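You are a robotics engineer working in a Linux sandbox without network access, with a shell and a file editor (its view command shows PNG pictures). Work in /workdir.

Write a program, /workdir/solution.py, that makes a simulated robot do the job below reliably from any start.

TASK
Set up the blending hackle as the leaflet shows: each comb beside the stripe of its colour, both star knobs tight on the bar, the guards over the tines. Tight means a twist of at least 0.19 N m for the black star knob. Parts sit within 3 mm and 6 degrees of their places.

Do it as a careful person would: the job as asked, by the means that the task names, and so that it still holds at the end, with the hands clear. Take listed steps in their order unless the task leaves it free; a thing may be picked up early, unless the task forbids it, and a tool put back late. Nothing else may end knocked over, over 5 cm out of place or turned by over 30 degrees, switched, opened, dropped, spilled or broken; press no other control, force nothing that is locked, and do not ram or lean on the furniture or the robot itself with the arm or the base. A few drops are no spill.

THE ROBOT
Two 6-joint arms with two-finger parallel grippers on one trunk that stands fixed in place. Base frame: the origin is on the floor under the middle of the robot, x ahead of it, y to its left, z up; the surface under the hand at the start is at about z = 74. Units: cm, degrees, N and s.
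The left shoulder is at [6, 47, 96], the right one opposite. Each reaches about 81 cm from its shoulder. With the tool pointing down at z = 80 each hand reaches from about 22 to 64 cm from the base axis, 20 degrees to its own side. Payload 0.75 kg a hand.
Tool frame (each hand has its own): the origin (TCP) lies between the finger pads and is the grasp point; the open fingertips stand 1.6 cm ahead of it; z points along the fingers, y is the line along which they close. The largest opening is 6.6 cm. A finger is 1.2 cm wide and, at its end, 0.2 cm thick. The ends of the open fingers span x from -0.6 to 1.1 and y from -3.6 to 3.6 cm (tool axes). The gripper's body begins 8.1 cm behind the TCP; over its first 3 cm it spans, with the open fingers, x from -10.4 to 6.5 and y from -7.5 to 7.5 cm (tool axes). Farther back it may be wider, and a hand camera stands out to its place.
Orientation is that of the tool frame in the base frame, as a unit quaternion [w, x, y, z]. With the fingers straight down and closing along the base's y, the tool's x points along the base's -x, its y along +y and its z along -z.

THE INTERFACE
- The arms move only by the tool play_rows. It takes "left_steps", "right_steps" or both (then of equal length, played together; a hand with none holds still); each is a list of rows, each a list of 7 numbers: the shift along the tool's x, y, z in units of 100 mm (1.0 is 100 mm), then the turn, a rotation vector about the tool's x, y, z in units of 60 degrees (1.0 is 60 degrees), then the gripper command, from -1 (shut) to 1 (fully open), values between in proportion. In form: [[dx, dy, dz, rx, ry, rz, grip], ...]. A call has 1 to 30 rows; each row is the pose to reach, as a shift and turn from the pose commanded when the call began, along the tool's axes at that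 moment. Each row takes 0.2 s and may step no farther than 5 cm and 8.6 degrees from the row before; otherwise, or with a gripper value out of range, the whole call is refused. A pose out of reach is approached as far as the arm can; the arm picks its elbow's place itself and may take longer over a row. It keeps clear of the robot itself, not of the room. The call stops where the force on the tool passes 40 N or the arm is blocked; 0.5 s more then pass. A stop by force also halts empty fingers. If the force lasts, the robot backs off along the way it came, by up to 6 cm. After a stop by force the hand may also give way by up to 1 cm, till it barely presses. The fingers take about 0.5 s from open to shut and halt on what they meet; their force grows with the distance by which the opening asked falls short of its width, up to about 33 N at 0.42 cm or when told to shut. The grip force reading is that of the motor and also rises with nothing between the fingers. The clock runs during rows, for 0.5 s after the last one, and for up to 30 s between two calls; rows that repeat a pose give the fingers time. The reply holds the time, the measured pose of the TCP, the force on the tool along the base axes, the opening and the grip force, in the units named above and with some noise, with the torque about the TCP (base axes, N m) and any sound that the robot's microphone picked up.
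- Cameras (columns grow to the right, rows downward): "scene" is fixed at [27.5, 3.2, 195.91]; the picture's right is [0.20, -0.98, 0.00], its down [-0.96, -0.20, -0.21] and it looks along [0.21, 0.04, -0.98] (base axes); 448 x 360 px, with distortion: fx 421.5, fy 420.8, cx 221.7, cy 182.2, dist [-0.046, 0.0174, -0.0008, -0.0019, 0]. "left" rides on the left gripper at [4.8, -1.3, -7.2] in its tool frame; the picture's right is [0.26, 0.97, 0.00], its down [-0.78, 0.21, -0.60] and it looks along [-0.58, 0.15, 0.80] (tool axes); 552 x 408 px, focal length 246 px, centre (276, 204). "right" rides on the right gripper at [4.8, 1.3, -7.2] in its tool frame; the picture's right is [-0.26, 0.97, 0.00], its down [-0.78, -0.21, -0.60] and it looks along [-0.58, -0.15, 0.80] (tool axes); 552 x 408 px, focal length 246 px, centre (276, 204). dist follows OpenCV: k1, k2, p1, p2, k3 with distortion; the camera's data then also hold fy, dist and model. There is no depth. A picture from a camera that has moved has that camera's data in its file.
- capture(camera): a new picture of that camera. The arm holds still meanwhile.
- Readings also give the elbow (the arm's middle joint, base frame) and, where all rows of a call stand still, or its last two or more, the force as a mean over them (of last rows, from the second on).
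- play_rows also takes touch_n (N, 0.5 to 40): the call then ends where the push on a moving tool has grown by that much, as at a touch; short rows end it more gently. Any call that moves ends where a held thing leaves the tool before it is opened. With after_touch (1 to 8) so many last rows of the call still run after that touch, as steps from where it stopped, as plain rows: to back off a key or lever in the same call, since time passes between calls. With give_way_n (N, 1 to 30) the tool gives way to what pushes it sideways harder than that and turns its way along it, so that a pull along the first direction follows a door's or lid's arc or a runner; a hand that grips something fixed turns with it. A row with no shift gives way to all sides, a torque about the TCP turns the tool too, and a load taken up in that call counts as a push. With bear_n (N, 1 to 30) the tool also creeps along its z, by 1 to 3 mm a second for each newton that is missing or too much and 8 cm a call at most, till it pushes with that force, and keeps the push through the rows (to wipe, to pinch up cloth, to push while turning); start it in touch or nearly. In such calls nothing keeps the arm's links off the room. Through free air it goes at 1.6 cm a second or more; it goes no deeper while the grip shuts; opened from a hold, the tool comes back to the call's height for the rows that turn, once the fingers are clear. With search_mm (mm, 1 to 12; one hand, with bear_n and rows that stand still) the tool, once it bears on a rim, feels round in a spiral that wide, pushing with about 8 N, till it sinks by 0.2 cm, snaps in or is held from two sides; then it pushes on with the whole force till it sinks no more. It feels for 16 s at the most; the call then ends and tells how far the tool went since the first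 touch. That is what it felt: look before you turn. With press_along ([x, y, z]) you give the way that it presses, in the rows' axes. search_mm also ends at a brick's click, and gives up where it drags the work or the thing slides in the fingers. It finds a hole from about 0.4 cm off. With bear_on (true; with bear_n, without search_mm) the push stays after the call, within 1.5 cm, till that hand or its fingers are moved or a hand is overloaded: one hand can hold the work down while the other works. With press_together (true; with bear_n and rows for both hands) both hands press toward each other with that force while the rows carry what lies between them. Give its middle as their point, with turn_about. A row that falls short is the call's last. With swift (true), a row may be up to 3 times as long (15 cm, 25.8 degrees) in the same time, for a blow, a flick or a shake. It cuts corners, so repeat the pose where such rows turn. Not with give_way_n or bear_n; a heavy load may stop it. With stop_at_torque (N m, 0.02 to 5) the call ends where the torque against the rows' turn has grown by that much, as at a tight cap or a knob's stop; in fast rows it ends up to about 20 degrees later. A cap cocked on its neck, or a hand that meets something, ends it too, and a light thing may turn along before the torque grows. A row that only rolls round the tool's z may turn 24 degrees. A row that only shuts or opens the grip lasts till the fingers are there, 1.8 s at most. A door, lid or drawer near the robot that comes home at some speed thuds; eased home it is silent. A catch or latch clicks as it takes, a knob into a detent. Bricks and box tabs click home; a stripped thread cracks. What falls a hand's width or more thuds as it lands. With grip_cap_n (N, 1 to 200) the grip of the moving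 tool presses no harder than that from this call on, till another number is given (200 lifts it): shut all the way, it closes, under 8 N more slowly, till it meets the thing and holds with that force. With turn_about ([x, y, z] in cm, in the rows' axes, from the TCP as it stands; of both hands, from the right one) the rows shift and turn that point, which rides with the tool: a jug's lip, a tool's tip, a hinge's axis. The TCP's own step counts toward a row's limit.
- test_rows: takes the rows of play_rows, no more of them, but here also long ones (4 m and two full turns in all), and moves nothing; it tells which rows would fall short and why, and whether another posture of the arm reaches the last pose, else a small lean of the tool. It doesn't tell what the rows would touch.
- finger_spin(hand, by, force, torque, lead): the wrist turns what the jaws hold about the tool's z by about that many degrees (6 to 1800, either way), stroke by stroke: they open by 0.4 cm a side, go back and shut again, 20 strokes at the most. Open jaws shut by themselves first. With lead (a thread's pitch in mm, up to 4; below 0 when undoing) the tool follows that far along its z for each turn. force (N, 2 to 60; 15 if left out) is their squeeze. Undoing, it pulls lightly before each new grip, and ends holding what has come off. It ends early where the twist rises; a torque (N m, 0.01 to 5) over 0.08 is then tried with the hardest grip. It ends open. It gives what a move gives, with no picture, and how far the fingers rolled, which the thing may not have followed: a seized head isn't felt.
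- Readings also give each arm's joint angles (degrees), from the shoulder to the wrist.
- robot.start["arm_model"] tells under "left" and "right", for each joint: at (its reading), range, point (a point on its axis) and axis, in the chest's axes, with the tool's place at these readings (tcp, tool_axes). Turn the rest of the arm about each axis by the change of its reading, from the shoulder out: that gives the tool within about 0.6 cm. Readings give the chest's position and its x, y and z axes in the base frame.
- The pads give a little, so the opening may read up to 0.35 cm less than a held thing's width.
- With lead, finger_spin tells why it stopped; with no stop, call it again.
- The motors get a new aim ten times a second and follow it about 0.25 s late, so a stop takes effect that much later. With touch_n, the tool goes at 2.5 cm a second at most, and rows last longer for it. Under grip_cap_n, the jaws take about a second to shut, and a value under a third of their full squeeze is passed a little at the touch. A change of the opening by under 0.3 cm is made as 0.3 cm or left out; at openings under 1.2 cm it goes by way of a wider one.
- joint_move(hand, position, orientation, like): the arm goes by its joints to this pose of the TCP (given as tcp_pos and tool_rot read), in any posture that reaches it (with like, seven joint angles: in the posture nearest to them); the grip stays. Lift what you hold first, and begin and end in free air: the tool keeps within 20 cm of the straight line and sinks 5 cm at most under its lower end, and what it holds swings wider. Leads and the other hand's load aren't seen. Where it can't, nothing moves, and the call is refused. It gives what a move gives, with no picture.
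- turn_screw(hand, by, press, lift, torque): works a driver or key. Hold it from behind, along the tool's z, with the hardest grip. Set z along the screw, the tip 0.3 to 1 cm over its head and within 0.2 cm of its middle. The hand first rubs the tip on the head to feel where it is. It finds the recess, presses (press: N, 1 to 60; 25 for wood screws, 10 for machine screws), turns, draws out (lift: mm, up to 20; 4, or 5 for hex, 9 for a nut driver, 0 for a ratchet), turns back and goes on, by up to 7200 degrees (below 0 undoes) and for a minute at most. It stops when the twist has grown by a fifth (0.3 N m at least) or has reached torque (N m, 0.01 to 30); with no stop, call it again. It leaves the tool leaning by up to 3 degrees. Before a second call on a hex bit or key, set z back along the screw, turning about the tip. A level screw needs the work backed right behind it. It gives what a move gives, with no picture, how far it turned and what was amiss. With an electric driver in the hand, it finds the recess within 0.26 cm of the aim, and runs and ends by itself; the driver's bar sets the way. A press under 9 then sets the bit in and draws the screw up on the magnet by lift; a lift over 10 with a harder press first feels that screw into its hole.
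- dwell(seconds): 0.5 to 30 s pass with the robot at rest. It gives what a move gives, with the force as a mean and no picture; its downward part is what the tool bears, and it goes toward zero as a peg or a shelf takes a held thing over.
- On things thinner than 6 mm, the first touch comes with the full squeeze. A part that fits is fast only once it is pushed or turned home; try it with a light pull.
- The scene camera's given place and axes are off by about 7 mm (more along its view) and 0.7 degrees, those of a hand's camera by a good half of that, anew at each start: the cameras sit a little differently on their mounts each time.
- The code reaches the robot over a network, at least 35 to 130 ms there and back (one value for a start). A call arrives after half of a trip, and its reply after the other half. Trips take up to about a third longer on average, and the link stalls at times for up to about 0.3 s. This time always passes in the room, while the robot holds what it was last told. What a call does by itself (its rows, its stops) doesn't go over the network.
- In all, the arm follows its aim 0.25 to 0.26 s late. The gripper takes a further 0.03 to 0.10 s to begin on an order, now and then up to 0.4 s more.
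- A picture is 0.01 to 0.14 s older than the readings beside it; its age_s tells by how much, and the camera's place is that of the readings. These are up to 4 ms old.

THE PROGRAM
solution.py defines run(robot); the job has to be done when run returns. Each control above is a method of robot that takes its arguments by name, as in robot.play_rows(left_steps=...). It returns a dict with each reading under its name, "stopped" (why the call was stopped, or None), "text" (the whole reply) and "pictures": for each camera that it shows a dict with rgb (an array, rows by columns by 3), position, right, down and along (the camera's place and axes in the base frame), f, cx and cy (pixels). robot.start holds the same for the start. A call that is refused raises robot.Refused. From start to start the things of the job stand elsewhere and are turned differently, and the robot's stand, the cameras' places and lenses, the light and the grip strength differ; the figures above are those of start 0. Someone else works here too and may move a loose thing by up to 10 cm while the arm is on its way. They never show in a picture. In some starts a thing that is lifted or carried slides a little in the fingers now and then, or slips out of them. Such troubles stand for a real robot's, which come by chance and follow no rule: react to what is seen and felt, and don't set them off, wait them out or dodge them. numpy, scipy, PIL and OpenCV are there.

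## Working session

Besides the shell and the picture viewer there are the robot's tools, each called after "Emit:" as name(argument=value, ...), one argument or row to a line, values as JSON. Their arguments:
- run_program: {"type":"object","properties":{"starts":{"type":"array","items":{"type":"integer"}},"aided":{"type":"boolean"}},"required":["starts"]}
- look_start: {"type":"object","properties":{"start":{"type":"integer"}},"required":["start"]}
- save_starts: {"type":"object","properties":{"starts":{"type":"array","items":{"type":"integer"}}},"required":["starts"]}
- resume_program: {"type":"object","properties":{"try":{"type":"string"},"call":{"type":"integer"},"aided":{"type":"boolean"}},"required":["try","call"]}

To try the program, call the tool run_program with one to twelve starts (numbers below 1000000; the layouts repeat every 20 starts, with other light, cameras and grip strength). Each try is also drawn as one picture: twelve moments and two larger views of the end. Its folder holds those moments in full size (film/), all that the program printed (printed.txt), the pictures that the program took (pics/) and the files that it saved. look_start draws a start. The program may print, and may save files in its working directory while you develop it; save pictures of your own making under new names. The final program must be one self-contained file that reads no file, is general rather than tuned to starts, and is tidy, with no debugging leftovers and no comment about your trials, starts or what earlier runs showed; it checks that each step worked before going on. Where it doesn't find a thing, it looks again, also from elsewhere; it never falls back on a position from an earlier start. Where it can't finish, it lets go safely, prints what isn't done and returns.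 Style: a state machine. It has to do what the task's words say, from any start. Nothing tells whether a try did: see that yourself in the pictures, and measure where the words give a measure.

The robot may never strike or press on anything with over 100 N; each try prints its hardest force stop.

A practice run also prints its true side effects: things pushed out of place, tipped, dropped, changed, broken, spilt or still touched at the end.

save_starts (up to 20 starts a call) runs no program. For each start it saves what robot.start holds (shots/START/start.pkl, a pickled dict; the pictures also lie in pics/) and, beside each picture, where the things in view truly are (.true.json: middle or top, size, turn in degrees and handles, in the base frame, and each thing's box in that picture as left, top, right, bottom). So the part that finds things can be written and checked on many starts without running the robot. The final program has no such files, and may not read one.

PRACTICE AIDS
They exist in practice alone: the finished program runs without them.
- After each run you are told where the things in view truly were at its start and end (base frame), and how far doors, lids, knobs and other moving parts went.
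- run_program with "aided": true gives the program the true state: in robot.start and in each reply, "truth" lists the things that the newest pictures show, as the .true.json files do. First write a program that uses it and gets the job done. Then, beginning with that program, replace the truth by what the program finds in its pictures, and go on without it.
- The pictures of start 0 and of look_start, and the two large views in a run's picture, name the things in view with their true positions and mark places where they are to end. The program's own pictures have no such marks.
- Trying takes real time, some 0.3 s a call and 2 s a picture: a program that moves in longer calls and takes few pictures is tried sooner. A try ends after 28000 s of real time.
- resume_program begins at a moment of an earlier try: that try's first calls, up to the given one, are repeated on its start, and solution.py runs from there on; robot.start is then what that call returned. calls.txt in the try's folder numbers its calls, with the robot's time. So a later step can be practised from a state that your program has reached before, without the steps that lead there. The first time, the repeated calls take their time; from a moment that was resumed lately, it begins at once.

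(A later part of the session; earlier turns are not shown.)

```bash
cd /workdir && cat src/30_arm.py
```

```text
# ------------------------------------------------------------------ the arms

SHOULDER = np.array([6.0, 47.0, 96.0])
UPPER_ARM, ELBOW_SET, FOREARM, HAND = 30.0, 5.955, 30.0, 19.97
JOINT_LOW = np.array([-170, -45, 33, -115, 14, -168])
JOINT_HIGH = np.array([170, 66, 150, 115, 122, 168])
STIFFNESS = np.array([1.2, 4.0, 5.0, 0.8, 2.5, 0.15])  # N m a degree
OPEN = 6.6
LEANS = (-38.0, 50.0)  # within these the hand keeps off the table; above zero the camera is on the low side
TABLE = 74.0
DOWN = np.diag([-1.0, 1.0, -1.0, 1.0])
TIPS = shift(0.47, 0.0, 1.6)
CAMERAS = {
    "left": frame([[0.2563, -0.7758, -0.5765], [0.9666, 0.2055, 0.1531], [0, -0.5965, 0.8026]], [4.858, -1.2, -7.138]),
    "right": frame([[-0.2562, -0.7756, -0.5769], [0.9666, -0.2054, -0.1531], [0, -0.5969, 0.8024]],
                   [4.865, 1.263, -7.223]),
}
# How far the terms of an arm's error model may stray: base, flange, joint zeros, waves of the big joints, links.
ERROR_SIGMA = np.r_[[0.3] * 6, [0.15] * 3, [0.3] * 3, 1, 1, 1, 2.5, 1.5, 2.5, [0.45] * 6, 0.3, 0.3]


def hand_pose(point, heading, lean=0.0, towards=None):
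    """The tool with its fingertips at the point, its camera facing the heading and its fingers leaning.

    They point away from the wrist towards the heading, unless another bearing is given."""
    towards = heading if towards is None else towards
    return shift(*point) @ turn(z=towards) @ turn(y=-lean) @ turn(z=heading - towards) @ DOWN @ inverse(TIPS)


def forward(shoulder, angles, stretch=(0.0, 0.0)):
    waist, lift, elbow, roll, pitch, spin = angles
    return (shift(*shoulder) @ turn(z=waist) @ turn(y=lift) @ shift(ELBOW_SET, 0, UPPER_ARM + stretch[0])
            @ turn(y=elbow) @ shift(z=FOREARM + stretch[1]) @ turn(z=roll) @ turn(y=pitch) @ turn(z=spin)
            @ shift(z=HAND))


def backward(shoulder, pose):
    """The joint angles for a tool pose; for one out of reach, those of the straight arm."""
    wrist = pose[:3, 3] - HAND * pose[:3, 2] - shoulder
    upper, span = np.hypot(UPPER_ARM, ELBOW_SET), np.linalg.norm(wrist)
    bend = np.arctan2(ELBOW_SET, UPPER_ARM)
    cosines = (upper ** 2 + span ** 2 - FOREARM ** 2) / (2 * upper * span), \
        (span ** 2 - upper ** 2 - FOREARM ** 2) / (2 * upper * FOREARM)
    inner, outer = np.arccos(np.clip(cosines, -1, 1))
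    waist, lift, elbow = np.degrees([np.arctan2(wrist[1], wrist[0]),
                                     np.arctan2(np.hypot(*wrist[:2]), wrist[2]) - inner - bend, outer + bend])
    rest = (turn(z=waist) @ turn(y=lift + elbow))[:3, :3].T @ pose[:3, :3]
    hand = np.arctan2(rest[1, 2], rest[0, 2]), np.arccos(np.clip(rest[2, 2], -1, 1)), np.arctan2(rest[2, 1], -rest[2, 0])
    return np.r_[waist, lift, elbow, np.degrees(hand)]


def in_range(angles, spare=0.0):
    return bool(((angles > JOINT_LOW - spare) & (angles < JOINT_HIGH + spare)).all())


def finger_rows(width):
    """Samples along the dark outline of the two open fingertips."""
    rows = []
    for side in (1, -1):
        front, rear = np.array([[0.964, side * (width / 2 + 0.031), 1.672], [-0.016, side * (width / 2 - 0.019), 1.555]])
        for a, b, outward in ((front, front + [0.609, side * 1.275, -3], [1, 0, 0.6]), (front, rear, [0, -side, 0.5]),
                              (rear, rear + [-1.053, side * 0.285, -3], [-0.3, -side, 0])):
            rows.append(edge_rows(a, b, outward, -GREY, CAMERAS["left"][:3, 3], spacing=0.01))
    return np.vstack(rows)


def finger_body(side, levels):
    return Convex([[x, side * y, z] for z, xs, ys in levels for x in xs for y in ys])


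FINGERS = {side: [finger_body(side, [(1.72, (-0.08, 1.02), (-0.05, 0.1)), (-4.2, (-2.15, 2.25), (0.45, 2.6))]),
                  finger_body(side, [(-4.05, (-2.1, 2.35), (0.4, 2.5)), (-4.7, (-2.3, 3.0), (0.4, 2.65)),
                                     (-6.2, (-2.8, 2.95), (0.4, 2.75))])] for side in (1, -1)}
PALM, WRIST = box(16.9, 15, -18, -8.1, x=-1.95), prism(5.5, -24, -18, 8)


def finger_screens(pose, width):
    return [(pose @ shift(y=side * width / 2), bodies) for side, bodies in FINGERS.items()]


class Trouble(Exception):
    """A step did not work."""


class Rethink(Trouble):
    """A part was seen to lie otherwise than the step had reckoned with."""


class Arm:
    """One arm. Its poses are those of the real fingers: the motor readings corrected by an error model."""

    def __init__(self, robot, name):
        self.robot, self.name = robot, name
        self.side = 1 if name == "left" else -1
        self.shoulder = SHOULDER * [1, self.side, 1]
        self.errors = np.zeros(len(ERROR_SIGMA))
        self.mount = CAMERAS[name]
        self.gains = np.ones(3)
        self.opening = OPEN
        self.part = self.hold = self.taken = None  # what it holds; how that lies in it now, and did at first
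        self.read(robot.start)
        self.resume()

    def read(self, reply):
        w, x, y, z = reply[self.name + "_tool_rot"]
        joints = np.delete(reply[self.name + "_joint angles"], 2) * [-self.side, 1, 1, -self.side, 1, -self.side]
        axes = Rotation.from_quat([x, y, z, w]).as_matrix() + forward(self.shoulder, joints)[:3, :3]
        self.angles = backward(self.shoulder, frame(axes, reply[self.name + "_tcp_pos"]))
        self.width = reply[self.name + "_grip_width"]
        self.reply = reply

    def pose_at(self, angles, errors=None):
        errors = self.errors if errors is None else errors
        wave = np.radians(2 * (angles[:3] - [-35 * self.side, 35, 70]))
        angles = angles + errors[12:18] + np.r_[errors[18:21] * np.sin(wave) + errors[21:24] * (np.cos(wave) - 1), 0, 0, 0]
        base = moved(shift(*self.shoulder), errors[:6])
        return moved(base @ forward(np.zeros(3), angles, errors[24:26]), errors[6:12])

    @property
    def pose(self):
        return self.pose_at(self.angles)

    @property
    def tips(self):
        return (self.pose @ TIPS)[:3, 3]

    def solve(self, pose):
        """The joint angles that put the real fingers at this pose."""
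        ideal = angles = backward(self.shoulder, pose)
        aim = pose
        for _ in range(3):
            aim = pose @ inverse(self.pose_at(angles)) @ forward(self.shoulder, angles)
            angles = backward(self.shoulder, aim)
        angles[5] = ideal[5] + wrap(angles[5] - ideal[5])
        return angles

    def reaches(self, pose):
        return in_range(self.solve(pose))

    def nearest(self, pose):
        """The pose, tipped about the fingertips towards the shoulder as far as the arm's length needs."""
        tips = (pose @ TIPS)[:3, 3]
        radial = flat(*tips, self.bearing(tips))
        for lean in range(40):
            tipped = radial @ turn(y=-lean) @ inverse(radial) @ pose
            if self.solve(tipped)[2] > JOINT_LOW[2] + 1:
                break
        return tipped

    def swung(self, point, offset):
        """The pose, turned about the wrist so that a point of the tool shifts by a small offset."""
        wrist = apply(self.pose, [0, 0, -HAND])
        lever = apply(self.pose, point) - wrist
        return shift(*wrist) @ turn(*np.degrees(np.cross(lever, offset) / (lever @ lever))) @ shift(*-wrist) @ self.pose

    def bearing(self, point):
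        return np.degrees(np.arctan2(point[1] - self.shoulder[1], point[0] - self.shoulder[0]))

    def distance(self, point):
        return np.linalg.norm(point[:2] - self.shoulder[:2])

    def slack(self, angles):
        """How far each joint sags under its order, and how far friction lets it trail."""
        lift, fore = np.radians([angles[1], angles[1] + angles[2]])
        load = 5.4 * np.sin(lift + 0.17) + 2.9 * np.sin(fore)
        return (np.array([0, 0.2 + 0.14 * load, 0.35, 0, 0, 0]),
                np.array([0.06, 0.16 + 0.095 * abs(load), 0.2, 0.06, 0.06, 0.06]))

    def levers(self, angles):
        """For each joint, its torque for a unit force on the fingertips along each of the base axes."""
        tips = [(forward(self.shoulder, angles + step) @ TIPS)[:3, 3] for step in np.r_[np.zeros((1, 6)), 1e-3 * np.eye(6)]]
        return np.degrees(np.array(tips[1:]) - tips[0]) * 10

    def order_for(self, angles, way, push=None):
        sag, trail = self.slack(angles)
        strain = 0 if push is None else self.levers(angles) @ push / STIFFNESS
        return forward(self.shoulder, angles - sag + way * trail + strain)

    def push(self):
        """The force of the fingertips, told by how far the joints stay from their orders."""
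        sag, trail = self.slack(self.angles)
        strain = backward(self.shoulder, self.aim) + sag - self.way * trail - self.angles
        weight = 1 / (0.15 + 0.3 * trail[:5]) / STIFFNESS[:5]
        return np.linalg.lstsq(self.levers(self.angles)[:5] * weight[:, None],
                               (strain * STIFFNESS)[:5] * weight, rcond=None)[0]

    def twist(self):
        """The torque about the fingers' direction, in N m."""
        return abs(self.pose[:3, 2] @ self.reply[self.name + "_torque"])

    def resume(self):
        """Takes up from the readings after the robot has moved or stopped by itself."""
        self.way, self.drawn = np.zeros(6), False
        self.aim = self.order_for(self.angles, self.way)

    def orders(self, path, push):
        """The orders that lead the joints along a path, each joint with the lead that its friction needs."""
        orders, before, turned = [], self.angles, self.angles[1]
        for angles in path:
            moving = np.abs(angles - before) > 0.04
            if moving[1] and (angles[1] - before[1]) * self.way[1] <= 0:
                turned = before[1]
            self.way = np.where(moving, np.sign(angles - before), self.way)
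            before = np.where(moving, angles, before)
            orders.append(self.order_for(angles, self.way, push))
        self.drawn = abs(before[1] - turned) >= min(2.5, np.ptp(np.r_[self.angles[1], path[:, 1]]) / 2)
        return orders

    def settle(self):
        """Tells from the readings after a free move where the motors' aim really is.

        A shoulder that turned back at the very end may have stuck anywhere within its friction."""
        ways = [self.way] if self.drawn else [np.r_[self.way[0], way, self.way[2:]] for way in np.linspace(-1, 1, 9)]
        drifts = np.array([difference(self.aim, self.order_for(self.angles, way)) for way in ways])
        sizes = np.linalg.norm(drifts[:, :3], axis=1)
        if sizes.min() > 1.6:
            raise Trouble(f"something is in the {self.name} hand's way")
        self.way = ways[sizes.argmin()]
        self.aim = moved(self.aim, drifts[sizes.argmin()] * (1.0 if sizes.min() > 0.5 else 0.6))

    def route(self, stations, speed=3.5, straight=True):
        """Joint angles for rows through the stations, at a speed in cm a row, slowing down at the end."""
        dense, last = [self.angles], self.pose
        for station in stations:
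            step = difference(last, station)
            count = int(max(np.linalg.norm(step[:3]) / 2, np.linalg.norm(step[3:]) / 6)) + 1
            if straight:
                dense += [self.solve(moved(last, step * k / count)) for k in range(1, count + 1)]
            else:
                dense += list(np.linspace(dense[-1], self.solve(station), count + 1)[1:])
            last = station
        dense = np.array(dense)
        if not in_range(dense[-1], 3.5):
            raise Trouble(f"the {self.name} hand can't reach there")
        poses = [forward(self.shoulder, angles) for angles in dense]
        steps = np.array([difference(a, b) for a, b in zip(poses, poses[1:])])
        lengths = np.maximum(np.linalg.norm(steps[:, :3], axis=1), np.linalg.norm(steps[:, 3:], axis=1) / 2.2)
        marks = np.r_[0, np.cumsum(np.maximum(lengths, 0.25 * np.abs(np.diff(dense, axis=0)).max(1)) + 1e-6)]
        stops, pace = [marks[-1]], min(speed, 0.12)
        while stops[-1] - pace > 0:
            stops.append(stops[-1] - pace)
            pace = min(speed, 2.5 * pace)
        return np.array([[np.interp(stop, marks, joint) for joint in dense.T] for stop in stops[::-1]])

    def go(self, *stations, speed=3.5, straight=True, **options):
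        return drive({self: self.route(stations, speed, straight)}, **options)

    def feel(self):
        """Lets the robot feel round with the held part, pressing down, till that sinks.

        A search that runs out leaves the motors' aim unknown, so it is ended with a stop by touch."""
        down = -self.pose[2, :3]
        unknown = play([{self: self.aim}] * 2, True, bear_n=8, search_mm=4, press_along=down.tolist())
        self.resume()
        if unknown and self.go(shift(z=-2.5) @ self.pose, speed=0.2, free=False, may_stop=True, touch_n=1):
            raise Trouble(f"the {self.name} hand feels nothing under it")

    def view(self, picture=None):
        picture = picture or self.robot.capture(camera=self.name)["pictures"][self.name]
        view = View(picture, self.pose @ self.mount, self.gains)
        view.arm, view.angles = self, self.angles
        view.screens = finger_screens(self.pose, self.width)
        return view

    def outlook(self, pose):
        """What the camera would have in sight with the open hand at this pose."""
        view = View(self.robot.start["pictures"][self.name], pose @ self.mount)
        view.screens = finger_screens(pose, OPEN)
        return view

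    def balance(self, view):
        """Sets the camera's gains so that the table has its usual colour."""
        pixels = view.project(np.dstack([Plan((33, -45), (62, 45), 0.5).grid, np.full((58, 180), TABLE)]))
        colours = view.sample(cv2.blur(view.rgb, (5, 5)), pixels)[view.inside(pixels)] + 1
        logs = np.log(colours)
        warm, green = logs[:, 0] - logs[:, 2], logs[:, 1] - (logs[:, 0] + logs[:, 2]) / 2
        table = (np.abs(warm - 0.08) < 0.2) & (green > 0.06) & (colours[:, 1] > 60)
        if table.sum() > 200:
            change = np.array([132, 142, 127]) / np.median(colours[table], 0)
            self.gains = self.gains * change
            view.rgb, view.shades = np.minimum(view.rgb * change, 255 * self.gains.min()).astype(np.float32), {}

    def find_fingers(self, picture):
        """Measures the camera's place on the gripper from the open fingers in its picture."""
        rows = finger_rows(self.width)
        fit = fit_pose([View(picture, CAMERAS[self.name])], lambda eye: rows, np.eye(4), [0.35] * 3 + [0.25] * 3,
                       (24, 24, 16, 10, 6, 4, 3, 2))
        self.mount = inverse(fit.pose) @ CAMERAS[self.name]
        return fit.share > 0.8


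def drive(paths, free=True, push=None, may_stop=False, **options):
    """Leads arms along paths of joint angles, all at once. Tells whether they got through.

    A free move is one that touches nothing; push is the force that the fingertips are to exert."""
    count = max(len(path) for path in paths.values())
    orders = {}
    for arm, path in paths.items():
        marks = np.linspace(len(path), 1, count)[::-1] - 1
        orders[arm] = [arm.aim] + arm.orders(np.transpose([np.interp(marks, range(len(path)), joint)
                                                           for joint in np.transpose(path)]), push)
    rows = []
    for index in range(count):
        steps = {arm: difference(*poses[index:index + 2]) for arm, poses in orders.items()}
        parts = int(max(max(np.linalg.norm(step[:3]) / 4.7, np.linalg.norm(step[3:]) / 8.4) for step in steps.values())) + 1
        rows += [{arm: moved(orders[arm][index], step * k / parts) for arm, step in steps.items()}
                 for k in range(1, parts + 1)]
    done = all(play(rows[first:first + 30], may_stop, **options) for first in range(0, len(rows), 30))
    if done and free:
        for arm in paths:
            arm.settle()
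    return done


def grip(arms, opening):
    for arm in arms:
        arm.opening = opening
    play([{arm: arm.aim for arm in arms}] * 2)


def play(rows, may_stop=False, **options):
    """Sends rows, each an order for the same arms, to the motors."""
    for arm in rows[0]:
        grip = float(np.clip(2 * arm.opening / OPEN - 1, -1, 1))
        options[arm.name + "_steps"] = [(difference(arm.aim, row[arm]) / [10, 10, 10, 60, 60, 60]).tolist() + [grip]
                                        for row in rows]
    reply = arm.robot.play_rows(**options)
    for arm, order in rows[-1].items():
        arm.read(reply)
        arm.aim = order
        if reply["stopped"]:
            arm.resume()
    if reply["stopped"] and not may_stop:
        raise Trouble(f"the {arm.name} arm was stopped: {reply['stopped']}")
    return not reply["stopped"]


class Calibration:
    """A Kalman filter over both arms' error models and the places of the things that lie flat on the table."""

    def __init__(self, arms):
        self.arms = arms
        self.values = np.zeros(2 * len(ERROR_SIGMA))
        self.covariance = np.diag(np.tile(ERROR_SIGMA, 2) ** 2)
        self.marks = {}

    def add(self, name, pose):
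        """Starts a landmark anew near this pose."""
        if name not in self.marks:
            self.marks[name] = len(self.values), pose[2, 3]
            self.values, self.covariance = np.pad(self.values, (0, 3)), np.pad(self.covariance, (0, 3))
        own = slice(self.marks[name][0], self.marks[name][0] + 3)
        self.values[own] = pose[0, 3], pose[1, 3], yaw_of(pose)
        self.covariance[own], self.covariance[:, own] = 0, 0
        self.covariance[own, own] = np.diag([10.0, 10.0, 20.0]) ** 2

    def loosen(self, name, cm, degrees):
        """Allows for a landmark having crept."""
        own = self.marks[name][0] + np.arange(3)
        self.covariance[own, own] += np.square([cm, cm, degrees])

    def place(self, name, values=None):
        first, height = self.marks[name]
        x, y, yaw = (self.values if values is None else values)[first:first + 3]
        return flat(x, y, height, yaw)

    def update(self, name, view, fit):
        """Takes in a sighting of a landmark, and puts the view's camera where the new model has it."""
        arm, size = view.arm, len(ERROR_SIGMA)
        seen = inverse(view.pose) @ fit.pose
        own = size * self.arms.index(arm) + np.arange(size)
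        used = np.r_[own, self.marks[name][0] + np.arange(3)]
        noise = 4 * fit.covariance + np.diag([0.1, 0.1, 0.15, 0.8, 0.8, 0.3]) ** 2

        def misfit(values):
            return difference(self.place(name, values), arm.pose_at(view.angles, values[own]) @ arm.mount @ seen)

        for fresh in (False, True):
            values = self.values
            for _ in range(2):
                slopes, now = np.zeros((6, len(values))), misfit(values)
                slopes[:, used] = np.array([misfit(values + 1e-3 * step) - now
                                            for step in np.eye(len(values))[used]]).T * 1e3
                surprise = now + slopes @ (self.values - values)
                weight = np.linalg.inv(slopes @ self.covariance @ slopes.T + noise)
                gain = self.covariance @ slopes.T @ weight
                values = self.values - gain @ surprise
            self.surprise = surprise @ weight @ surprise
            if self.surprise < 30:
                self.values, self.covariance = values, self.covariance - gain @ slopes @ self.covariance
                break
            if not fresh:
                self.add(name, flat(*fit.pose[:2, 3], self.marks[name][1], yaw_of(fit.pose)))
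        for number, each in enumerate(self.arms):
            each.errors = self.values[size * number:size * (number + 1)].copy()
        view.move_to(arm.pose_at(view.angles) @ arm.mount)
        return view.pose @ seen
```

```bash
cd /workdir && cat src/40_parts.py src/50_room.py
```

```text
# ------------------------------------------------------------------ the parts

RED_CHANNEL, GREEN_CHANNEL = np.array([1.0, 0, 0]), np.array([0, 1.0, 0])
WARM = np.array([1.0, 0, -1.0])

# The block's frame: origin in the middle of its top, x along it, the blue stripe towards +y.
BLOCK_TOP, BLOCK_LENGTH, BLOCK_WIDTH = 77.6, 29.0, 9.6
POCKET_X, POCKET_Y, POCKET_DEPTH = (-6.75, -2.25, 2.25, 6.75), 1.7, 1.2
STUD_X, STUD_TOP, STRIPE_Y = 12.2, 2.1, 3.76
BLOCK_ROWS = [(0, 0, BLOCK_LENGTH, BLOCK_WIDTH, RED_CHANNEL, 1), (0, STRIPE_Y, 17.56, 0.88, RED_CHANNEL, -1),
              (0, -STRIPE_Y, 17.56, 0.88, GREEN_CHANNEL, -1),
              *[(x, POCKET_Y, 4.1, 1.91, RED_CHANNEL, -1) for x in POCKET_X],
              *[(x, -POCKET_Y, 4.1, 1.91, GREEN_CHANNEL, -1) for x in POCKET_X]]
WOOD = box(BLOCK_LENGTH, BLOCK_WIDTH, -2.65, 0)
TRAY_TOP, TRAY_FLOOR, TRAY_SIZE, TRAY_RIM = 75.3, 74.6, np.array([33.9, 26.0]), 0.52


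def block_model(eye):
    sides = outline_rows([WOOD], eye, WARM)
    return np.vstack([sides[sides[:, 2] < -0.1], *(rectangle_rows(x, y, 0, length, width, colour, eye, sign)
                                                   for x, y, length, width, colour, sign in BLOCK_ROWS)])


def tray_model(eye):
    (length, width), rim = TRAY_SIZE, TRAY_RIM
    outer = outline_rows([box(length, width, TABLE - TRAY_TOP, 0)], eye, WARM)
    rows = [outer]
    for axis, side in itertools.product((0, 1), (1, -1)):
        inward, half = -side * np.eye(3)[axis], np.r_[TRAY_SIZE / 2 - rim, 0]
        middle, along = -inward * half, np.eye(3)[1 - axis] * half
        middle[2] = TRAY_FLOOR - TRAY_TOP if inward @ (eye - middle) > 0 else 0
        rows.append(edge_rows(middle - along, middle + along, inward, WARM, eye))
    return np.vstack(rows)


def search_block(views):
    plan = Plan((16, -36), (78, 32), 0.4)
    top = [(0, 0, BLOCK_LENGTH, BLOCK_WIDTH, 1.0), (0, STRIPE_Y, 18, 0.9, -1), (0, -STRIPE_Y, 18, 0.9, -1)]
    around = [(0, 0, BLOCK_LENGTH + 6, BLOCK_WIDTH + 6, 1.0), (0, 0, BLOCK_LENGTH, BLOCK_WIDTH, -1.0)]
    layers = [(plan.layer(views, "wood", BLOCK_TOP), top), (plan.layer(views, "table", BLOCK_TOP), around),
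              (plan.layer(views, "blue", BLOCK_TOP), [(0, STRIPE_Y, 18, 0.9, 4)]),
              (plan.layer(views, "red", BLOCK_TOP), [(0, -STRIPE_Y, 18, 0.9, 4)])]
    return [flat(x, y, BLOCK_TOP, yaw) for _, x, y, yaw in plan.search(layers, np.arange(-180, 180, 4), 3)]


def with_blue_left(view, block):
    """The block's pose, turned round if its bluer stripe lies on the wrong side."""
    warmth = []
    for y in (STRIPE_Y, -STRIPE_Y):
        points = apply(block, np.linspace((-8, y, 0), (8, y, 0), 33))
        colours = view.sample(view.rgb, view.project(points))[view.shows(points)] + 8
        warmth.append(np.log(colours[:, 0] / colours[:, 2]).mean() if len(colours) else 0.4)
    return block if warmth[0] < warmth[1] else block @ turn(z=180)


def search_tray(views, side):
    plan = Plan((15, side * 35 - 35), (85, side * 35 + 35), 0.4)
    length, width = TRAY_SIZE
    rim = [(0, 0, length + 0.6, width + 0.6, 2), (0, 0, length - 1.8, width - 1.8, -2)]
    inner = [(0, 0, length - 2, width - 2, 1), (0, 0, length - 7, width - 7, -1)]
    outer = [(0, 0, length + 6, width + 6, 1), (0, 0, length + 1, width + 1, -1)]
    layers = [(plan.layer(views, shade, TRAY_TOP), shape) for shade, shape in
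              (("wood", rim), ("grey", inner), ("table", outer))]
    score, x, y, yaw = plan.search(layers, np.arange(-24, 25, 2))[0]
    return score, flat(x, y, TRAY_TOP, yaw)


# A comb's frame: origin between the tines where the fingertips take it, x along the row of tines.
COMB_GRIP, COMB_HEIGHT = 6.7, 9.2
COMB_COLOURS = {"blue": np.array([0.5, -1.5, 1.0]), "red": np.array([0.8, -1.6, 0.8])}
COMB_CORE = [box(3.76, 1.56, 0.12 - COMB_GRIP, 1.1 - COMB_GRIP), box(3.76, 0.66, 1.09 - COMB_GRIP, 3.1 - COMB_GRIP)]
COMB_SUNK = [box(3.8, 1.6, 1.1 - COMB_GRIP, 1.15 - COMB_GRIP), box(3.82, 0.62, 1.14 - COMB_GRIP, 3.2 - COMB_GRIP)]
COMB_BODIES = [box(4.05, 0.95, 1.2 - COMB_GRIP, 3.25 - COMB_GRIP), box(4.05, 1.85, -COMB_GRIP, 1.25 - COMB_GRIP),
               box(3.7, 0.32, 3.25 - COMB_GRIP, COMB_HEIGHT - COMB_GRIP)]


def comb_model(colour, core=COMB_CORE):
    def model(eye):
        rows = outline_rows(core, eye, COMB_COLOURS[colour], rounding=0.12, spacing=0.007)
        enter, leave = COMB_BODIES[2].pierce(eye, rows[:, :3])
        return rows[enter > leave]
    return model


def comb_search(colour):
    def search(views, low, high):
        plan = Plan(low, high, 0.2)
        layer = plan.layer(views, colour, TRAY_FLOOR + 0.3, TRAY_FLOOR + 1.4, TRAY_FLOOR + 2.5, unseen=-1)
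        shape = [(0, 0, 4, 0.9, 1.0), (0, 0, 4.8, 2.2, -0.15)]
        return [flat(x, y, TRAY_FLOOR + COMB_GRIP, yaw)
                for score, x, y, yaw in plan.search([(layer, shape)], np.arange(0, 180, 10), 6, (3, 2)) if score > -0.3]
    return search


# The frames of the bar, a guard and a knob: origin in the middle of the top, x along the part or through a lobe.
BAR_LENGTH, BAR_WIDTH, BAR_HEIGHT = 27.2, 2.3, 1.2
GUARD_LENGTH, GUARD_WIDTH, GUARD_HEIGHT = 19.2, 1.6, 2.6
KNOB_RADIUS, KNOB_HEIGHT = 1.343, 1.8
BAR_BODIES, BAR_CORE = [box(BAR_LENGTH, BAR_WIDTH, -BAR_HEIGHT, 0)], [box(27.14, 2.24, -1.15, 0)]
GUARD_BODIES = [box(GUARD_LENGTH, GUARD_WIDTH, -GUARD_HEIGHT, 0)]
KNOB_BODIES = [Convex(np.vstack([ring(KNOB_RADIUS, z, 6, phase) for z in (-1.09, -0.08) for phase in (6.2, -6.2)]
                                + [ring(1.23, 0, 12, 15)])), prism(0.68, -KNOB_HEIGHT, -1.08, 12)]


def bar_model(eye):
    holes = [circle_rows(x, 0.39, GREY, eye, False) for x in (STUD_X, -STUD_X)]
    return np.vstack([outline_rows(BAR_CORE, eye, GREY, False), crease_rows(BAR_CORE, eye, GREY), *holes])


def guard_model(eye):
    return np.vstack([outline_rows(GUARD_BODIES, eye, GREY, False), crease_rows(GUARD_BODIES, eye, GREY)])


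def knob_model(eye):
    rows = [outline_rows(KNOB_BODIES, eye, -GREY, spacing=0.007)]
    if unit(eye)[2] > 0.2:
        rows.append(circle_rows(0, 0.338, -GREY, eye))
    return np.vstack(rows)


def disc(radius):
    return cv2.getStructuringElement(cv2.MORPH_ELLIPSE, (2 * int(radius) + 1,) * 2)


def search_bar(views, low, high):
    plan = Plan(low, high, 0.3)
    light, wood, table = (plan.layer(views, shade, TABLE + 2) for shade in ("light", "wood", "table"))
    ridge = np.sqrt(cv2.morphologyEx(light, cv2.MORPH_TOPHAT, disc(2.4 / plan.cell))) - np.maximum(wood, table) / 2
    strip = [(0, 0, BAR_LENGTH, BAR_WIDTH, 1.3), (0, 0, BAR_LENGTH + 4, BAR_WIDTH + 1.5, -0.3)]
    return [flat(x, y, TABLE + 2, yaw) for _, x, y, yaw in plan.search([(ridge, strip)], np.arange(0, 180, 3), 5)]


def search_guards(views, low, high):
    plan = Plan(low, high, 0.25)
    wood = plan.layer(views, "wood", TRAY_TOP + 0.6, TRAY_TOP + 1.5, unseen=-1)
    light = plan.layer(views, "light", TRAY_TOP + 2, unseen=-1)
    ridge = np.sqrt(cv2.morphologyEx(light, cv2.MORPH_TOPHAT, disc(2 / plan.cell))) + 0.3 * wood
    strip = [(0, 0, GUARD_LENGTH, GUARD_WIDTH, 2), (0, 0, GUARD_LENGTH + 3, GUARD_WIDTH + 1.8, -0.8)]
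    return [flat(x, y, TRAY_TOP + GUARD_HEIGHT, yaw)
            for _, x, y, yaw in plan.search([(ridge, strip)], np.arange(0, 180, 3), 6, (9, 2))]


def search_knobs(views, low, high):
    """Spots from which it gets lighter in all directions."""
    plan, spots = Plan(low, high, 0.2), 0
    for view in views:
        light = np.log(cv2.GaussianBlur(plan.layer([view], "light", TRAY_FLOOR + 1.3), (0, 0), 1) + 1.4)
        light[plan.layer([view], "free", TRAY_FLOOR + 1.3) < 0.5] = np.nan
        rises = [np.subtract(*(ndimage.shift(light, radius * way, order=0, cval=np.nan) for radius in (1.9, 0.9)))
                 for way in ring(1 / plan.cell, 0, 12)[:, :2]]
        near = 1 / (1 + (np.linalg.norm(plan.grid - view.eye[:2], axis=2) / 30) ** 4)
        spots = spots + near * np.maximum(np.clip(np.nan_to_num(rises) / 0.2, -1, 1).mean(0), 0) ** 3
    return [flat(x, y, TRAY_FLOOR + KNOB_HEIGHT, 0)
            for score, x, y, _ in plan.search([(spots, [(0, 0, 0.6, 0.6, 1)])], [0], 4) if score > 0.35]


def search_border(views, low, high, axis):
    """Where the table begins, going along a base axis."""
    plan = Plan(low, high, 0.25)
    table = np.sum([np.clip(plan.layer([view], "table", TABLE), -0.3, 1) for view in views], (0, 2 - axis))
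    rise = np.convolve(table, np.repeat([1, -1], 8), "same")
    return low[axis] + plan.cell * (7.5 + rise[8:-8].argmax())


def level(pose):
    return flat(*pose[:3, 3], yaw_of(pose))


def toppled(pose):
    return tilt_of(pose) > 25


class Kind:
    """A sort of thing: its shape, how it is found and fitted in pictures, and how the fingers take it.

    variants are other first guesses for a fit; width is what the shut fingers read on it, depth how far
    under its origin their tips go, and play how much it shifts in them as they shut."""

    symmetry = 180  # the turn about its upright that leaves it the same
    turns = (0, 180)  # the turns about its upright from which the fingers take it
    falls = ()  # the turns that take it from upright to the ways in which it lies once it has toppled

    def __init__(self, name, colour, bodies, model, search=None, variants=(), width=0.0, depth=0.0, play=()):
        self.name, self.colour, self.bodies, self.model, self.search = name, colour, bodies, model, search
        self.variants, self.width, self.depth, self.play = [np.eye(4), *variants], width, depth, play
        self.seated_model = model
        self.skin = np.vstack([np.linspace(a, b, int(np.linalg.norm(b - a) / 0.7) + 2)
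                               for body in bodies for a, b, _, _ in body.edges])
        self.size, self.height = np.ptp(self.skin, axis=0), -self.skin[:, 2].min()
        self.middle = bodies[0].corners.mean(0)
        self.opening = width + 1.4

    def bottom(self, pose):
        return apply(pose, self.skin)[:, 2].min()

    def lying(self, pose, fall):
        """Its pose on the same spot of the same ground, turned from upright by the fall."""
        result = shift(*apply(pose, self.middle)) @ fall @ shift(*-self.middle)
        return shift(z=self.bottom(pose) - self.bottom(result)) @ result

    def grasps(self, lean, x=0.0):
        """Tool poses in the thing's frame."""
        return [turn(z=angle) @ hand_pose((x, 0, -self.depth), 0, lean) for angle in self.turns]

    def righting_grasps(self, pose):
        """For a toppled thing: tool poses in its frame that close along the axis about which it fell."""
        upward, tilt = np.degrees(np.arctan2(pose[2, 1], pose[2, 0])), tilt_of(pose)
        return [shift(*self.middle) @ turn(z=upward) @ turn(y=tilt - lean) @ hand_pose((0, 0, -0.4), heading)
                for heading, most in ((0, LEANS[1]), (180, -LEANS[0])) for lean in np.linspace(0, min(most, tilt), 5)]

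    def squared(self, hold):
        """A pose in the tool's frame after the flat pads have shut on the thing and set it straight."""
        tips = TIPS[:3, 3]
        pinched = apply(inverse(hold), tips) * [1, 0, 1] if self.symmetry == 180 else self.middle
        up = unit(hold[:3, 2] * [1, 0, 1])
        along = unit(np.cross(hold[:3, 1] * (1 if self.symmetry < 180 else [0, 1, 0]), up))
        result = frame(np.c_[along, np.cross(up, along), up], apply(hold, pinched) * [1, 0, 1])
        return result @ shift(*-pinched)

    def tint(self, view, pose, screens):
        """From -1 to 1: how well the picture has this kind's colour where the pose puts it."""
        inside = view.cover([(pose, self.bodies[:1])]) & (view.shade("free") > 0) & ~view.cover(screens)
        return view.shade(self.colour)[inside].mean() if inside.any() else -0.5

    def fit(self, view, guess, reaches, screens=(), variants=None):
        """Fits a loose thing of this kind near the guess. Edges round another colour don't count."""
        sigma = [1.5, 1.5, 0.7, 3, 3, min(20, 120 / self.size[0])]
        guesses = [guess @ variant for variant in self.variants[:variants]]
        fit = best_fit([view], self.model, guesses, sigma, reaches, screens, 0.9)
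        if self.tint(view, fit.pose, screens) < -0.7:
            fit.share = 0.0
        return fit

    def fit_seated(self, view, place, screens):
        return fit_pose([view], self.seated_model, place, [0.05, 0.05, 0.05, 0.3, 0.3, 0.5], (3, 2, 1.5), screens)


class KnobKind(Kind):
    symmetry, turns = 60, range(0, 360, 15)
    falls = [turn(z=bearing) @ turn(y=tilt) @ turn(z=bearing) for tilt in (47, 90) for bearing in range(0, 360, 30)]
    falls += [turn(y=180)]

    def fit_seated(self, view, place, screens):
        """It may be turned any way, and be anywhere on its thread."""
        guesses = [place @ shift(z=z) @ turn(z=angle) for z in (0, 0.4, -0.4) for angle in (0, 20, 40)]
        return best_fit([view], self.model, guesses, [0.1, 0.1, 0.2, 1, 1, 20], NEAR, screens, 0.75)


class GuardKind(Kind):
    def fit_seated(self, view, place, screens):
        """Its slot has play, so it may sit shifted or rolled. Its long edges are easily mistaken for others."""
        guesses = [place @ shift(z=-GUARD_HEIGHT) @ turn(x=roll) @ shift(z=GUARD_HEIGHT) for roll in (0, 6, -6)]
        fit = best_fit([view], self.model, guesses, [0.3, 0.2, 0.05, 5, 0.3, 0.7], NEAR, screens, 0.95)
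        fit.share *= fit.share > 0.8 and within(place @ shift(*self.middle), fit.pose @ shift(*self.middle), 0.25, 4.5)
        return fit


class CombKind(Kind):
    def __init__(self, colour):
        super().__init__(colour + " comb", colour, COMB_BODIES, comb_model(colour), comb_search(colour),
                         (turn(z=25), turn(z=-25)), 0.17, 0.0, (0.15, 0.08, 0.2, 0.8, 2, 1))
        self.seated_model = comb_model(colour, COMB_SUNK)

    def fit_seated(self, view, place, screens):
        """An empty pocket has much the same edges, so the colour counts too."""
        fit = super().fit_seated(view, place, screens)
        fit.share *= self.tint(view, fit.pose, screens) > -0.4
        return fit


BLOCK = Kind("block", "wood", [box(BLOCK_LENGTH, BLOCK_WIDTH, TABLE - BLOCK_TOP, -0.02)], block_model)
TRAY = Kind("tray", "grey", [box(*TRAY_SIZE, TABLE - TRAY_TOP, 0)], tray_model)
BLUE_COMB, RED_COMB = CombKind("blue"), CombKind("red")
LENGTHWISE = [shift(x) for x in (0.8, -0.8, 2.2, -2.2)]
BAR = Kind("bar", "grey", BAR_BODIES, bar_model, search_bar, LENGTHWISE, 2.26, 0.75, (0.3, 0.5, 0.5, 2, 3, 3))
GUARD = GuardKind("guard", "wood", GUARD_BODIES, guard_model, search_guards, LENGTHWISE, 1.5, 1.1,
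                  (0.3, 0.05, 0.3, 0.5, 3, 1.5))
KNOB = KnobKind("knob", "black", KNOB_BODIES, knob_model, search_knobs,
                [turn(z=20), turn(z=40), *(turn(z=72 * k) @ shift(x=0.8) for k in range(5))], 2.5, 0.75,
                (0.3, 0.3, 0.15, 3, 3, 15))

# Where the parts belong, in the block's frame and in the leaflet's order.
TINE_TOP, GUARD_ROOF = COMB_HEIGHT - POCKET_DEPTH, 0.7
SEATS = {BLUE_COMB: [shift(x, POCKET_Y, COMB_GRIP - POCKET_DEPTH) for x in POCKET_X],
         RED_COMB: [shift(x, -POCKET_Y, COMB_GRIP - POCKET_DEPTH) for x in POCKET_X],
         BAR: [shift(z=BAR_HEIGHT)],
         KNOB: [shift(x, 0, BAR_HEIGHT + KNOB_HEIGHT) for x in (STUD_X, -STUD_X)],
         GUARD: [shift(0, y, TINE_TOP + GUARD_ROOF) for y in (POCKET_Y, -POCKET_Y)]}


class Part:
    """A part with its pose: in the base frame while it is loose, in the block's frame once it is fitted."""

    def __init__(self, kind, pose):
        self.kind, self.pose = kind, pose


# ------------------------------------------------------------------ what is where

WORK_DEPTH = 35.0  # things are put no farther than this behind the table's edge
GROUND = Plan((10, -80), (90, 70), 0.25)
LOOKOUTS = [((29, 35, 106), 0, 10), ((42, 52, 104), -90, 0), ((42, 35, 104), -90, 0), ((38, 17, 104), -90, 5)]


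def lookout(arm, number, survey=0):
    """Where a hand looks from; each further survey does so from somewhere else."""
    point, heading, lean = LOOKOUTS[number]
    swing = np.sin(2.0 * survey)
    point = np.add(point, [4 * swing, 3 * np.sin(3.7 * survey), -3 * abs(swing)])
    return hand_pose(point * [1, arm.side, 1], (heading + 12 * swing) * arm.side, lean)


class Room:
    """The table and the things on it, as the hand cameras have shown them."""

    def __init__(self, robot):
        self.arms = self.left, self.right = Arm(robot, "left"), Arm(robot, "right")
        self.calibration = Calibration(self.arms)
        self.edge = self.wall = None  # the table's front edge, and its right end
        self.block = self.bare = None
        self.surveys = 0
        self.trays, self.loose, self.fitted = {}, [], []

    def things(self, but=()):
        """Pose and kind of all that rests on the table, leaving out the given parts and kinds."""
        found = [(pose, TRAY, None) for pose in self.trays.values()] + [(p.pose, p.kind, p) for p in self.loose]
        if self.block is not None:
            found += [(self.block, BLOCK, None)] + [(self.block @ p.pose, p.kind, p) for p in self.fitted]
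        return [(pose, kind) for pose, kind, part in found if kind not in but and (part is None or part not in but)]

    def screens(self, but=()):
        held = [(arm.pose @ arm.hold, arm.part.kind) for arm in self.arms if arm.part and arm.part not in but]
        return [(pose, kind.bodies) for pose, kind in self.things([TRAY, *but]) + held]

    def obstacles(self, but=()):
        return np.vstack([apply(pose, kind.skin) for pose, kind in self.things(but)])

    def open_ground(self, but=(), bare=False):
        """A function that tells how far level points, given as complex numbers, lie from the things.

        With bare, all that was not seen to be the table's bare top counts as a thing too."""
        free = self.bare.copy() if bare else np.ones_like(self.bare)
        for pose, kind in self.things(but):
            GROUND.paint(free, apply(pose, kind.skin), 0)
        gaps = GROUND.cell * np.subtract(*(cv2.distanceTransform(mask, cv2.DIST_L2, 5) for mask in (free, 1 - free)))
        return lambda points: gaps[GROUND.cells(points.real, points.imag)]

    def free_spots(self, kind, wish):
        """Poses in which a part can stand free on the table; the roomiest and nearest to the wish first."""
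        steps, half = np.arange(-25.0, 26.0), (kind.size[0] - kind.size[1]) / 2
        offsets, gap, spots = np.add.outer(steps, 1j * steps).ravel(), self.open_ground(bare=True), []
        centres = complex(*wish[:2, 3]) + offsets
        for yaw in (0, 8, -8, 16, -16):
            spine = np.linspace(-half, half, 2 + int(2 * half)) * np.exp(1j * np.radians(yaw_of(wish) + yaw))
            room = gap(centres[:, None] + spine).min(1) - kind.size[1] / 2
            cost = np.abs(offsets) + 0.15 * abs(yaw) + 6 * np.maximum(2.0 - room, 0)
            spots += [(cost[k], flat(centres[k].real, centres[k].imag, TABLE + kind.height, yaw_of(wish) + yaw))
                      for k in np.argsort(cost + 1e3 * (room < 0.4))[:80] if room[k] >= 0.4]
        return [pose for _, pose in sorted(spots, key=lambda spot: spot[0])]

    def see_block(self, view):
        """Finds the block in the view. Gives its pose as this view has it, or None."""
        screens, fit = self.screens([BLOCK]), None
        if self.block is not None:
            fit = fit_pose([view], block_model, self.block, [1, 1, 0.5, 2, 2, 3], NEAR, screens)
            if fit.share < 0.75:
                fit = fit_pose([view], block_model, self.block, [2, 2, 1, 3, 3, 5], (16, *WIDE), screens)
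        searched = fit is None or fit.share < 0.7
        if searched:
            fit = best_fit([view], block_model, search_block([view]), [3, 3, 1.5, 4, 4, 8], WIDE)
            fit = fit_pose([view], block_model, with_blue_left(view, fit.pose), [1, 1, 1, 3, 3, 3], NEAR, screens)
        if fit.share < 0.7 or fit.count < (40 if searched else 12):
            return None
        if "block" not in self.calibration.marks:
            self.calibration.add("block", flat(*fit.pose[:2, 3], BLOCK_TOP, yaw_of(fit.pose)))
        self.calibration.loosen("block", 0.03, 0.07)
        seen = self.calibration.update("block", view, fit)
        self.block = self.calibration.place("block")
        return fit_pose([view], block_model, seen, [0.5, 0.5, 0.2, 0.2, 0.2, 1], (2, 1.5),
                        self.screens([BLOCK]), self.block).pose

    def see_tray(self, view, side):
        name, sigma, fit = f"tray {side}", [3, 3, 1.5, 3, 3, 5], None
        if side in self.trays:
            fit = fit_pose([view], tray_model, self.trays[side], sigma, WIDE)
        if fit is None or fit.share < 0.6:
            fit = fit_pose([view], tray_model, search_tray([view], side)[1], sigma, WIDE)
        if fit.share > 0.6 and fit.count > 40:
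            if side not in self.trays:
                self.calibration.add(name, flat(*fit.pose[:2, 3], TRAY_TOP, yaw_of(fit.pose)))
            self.calibration.update(name, view, fit)
            self.trays[side] = self.calibration.place(name)

    def look_round(self):
        """Looks over the whole table from both sides, finds the block and the trays anew and gives the views."""
        views = []
        for number in range(len(LOOKOUTS)):
            last = number == len(LOOKOUTS) - 1
            for arms in ([[arm] for arm in self.arms] if last else [self.arms]):
                drive({arm: arm.route([lookout(arm, number, self.surveys)], straight=False) for arm in arms})
                for arm in arms:
                    views.append(arm.view())
                    if number == 0 and self.edge is None:
                        arm.balance(views[-1])
                    if not last:
                        self.see_tray(views[-1], arm.side)
                    if number > 0:
                        self.see_block(views[-1])
                    if last:
                        arm.go(lookout(arm, number - 1), straight=False)
        self.surveys += 1
        if self.block is None:
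            raise Trouble("the block is not to be seen")
        self.trays = {side: self.calibration.place(f"tray {side}") for side in self.trays}
        for view in views:
            view.move_to(view.arm.pose_at(view.angles) @ view.arm.mount)
        self.edge = self.edge or search_border(views, (12, -45), (48, 45), 0)
        self.wall = self.wall or search_border(views, (self.edge + 2, -82), (self.edge + 36, -54), 1)
        return views

    def take_stock(self, views):
        """Finds the bare ground and the loose parts in the views."""
        known, self.loose = self.loose, []
        for view in views:
            view.hide(self.screens())
        self.bare = (GROUND.layer(views, "table", TABLE, unseen=-1) > -0.3).astype(np.uint8)
        GROUND.paint(self.bare, apply(self.block, box(BLOCK_LENGTH + 4, BLOCK_WIDTH + 4, 0, 1).corners), 1)
        self.bare = cv2.morphologyEx(self.bare, cv2.MORPH_CLOSE, disc(1 / GROUND.cell))
        self.bare[GROUND.grid[..., 0] < self.edge + 0.5] = 0
        for kind in (BLUE_COMB, RED_COMB, BAR, GUARD, KNOB):
            parts = self.spot(kind, views, [part.pose for part in known if part.kind is kind])
            self.loose += parts
            for view in views:
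                view.hide([(part.pose, kind.bodies) for part in parts])

    def spot(self, kind, views, hints=()):
        """The loose parts of a kind that these views show. They are also looked for where the hints put them."""
        fits, wanted = [], len(self.empty_seats(kind))
        for guess in [*hints, *kind.search(views, (self.edge + 0.5, -66), (self.edge + 46, 58))] if wanted else ():
            points = apply(guess, kind.model(np.array([0.0, 10.0, 30.0]))[:, :3])
            ranked = sorted(views, key=lambda v: -v.shows(points).mean() / np.linalg.norm(v.eye - guess[:3, 3]))
            fits.append(max((kind.fit(view, guess, NEAR) for view in ranked[:3]), key=Fit.worth))
        parts = []
        for fit in sorted(fits, key=Fit.worth, reverse=True):
            middle = apply(fit.pose, [kind.skin.mean(0)])
            if fit.share > 0.55 and fit.count > 12 and not any(
                    body.distance(apply(inverse(part.pose), middle))[0] < 0.8 for part in parts for body in kind.bodies):
                parts.append(Part(kind, fit.pose if kind.falls and toppled(fit.pose) else level(fit.pose)))
        return parts[:wanted]

    def sitter(self, kind, seat):
        return next((part for part in self.fitted if part.kind is kind and apart(seat, part.pose) < 1), None)

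    def empty_seats(self, kind):
        return [seat for seat in SEATS[kind] if not self.sitter(kind, seat)]
```

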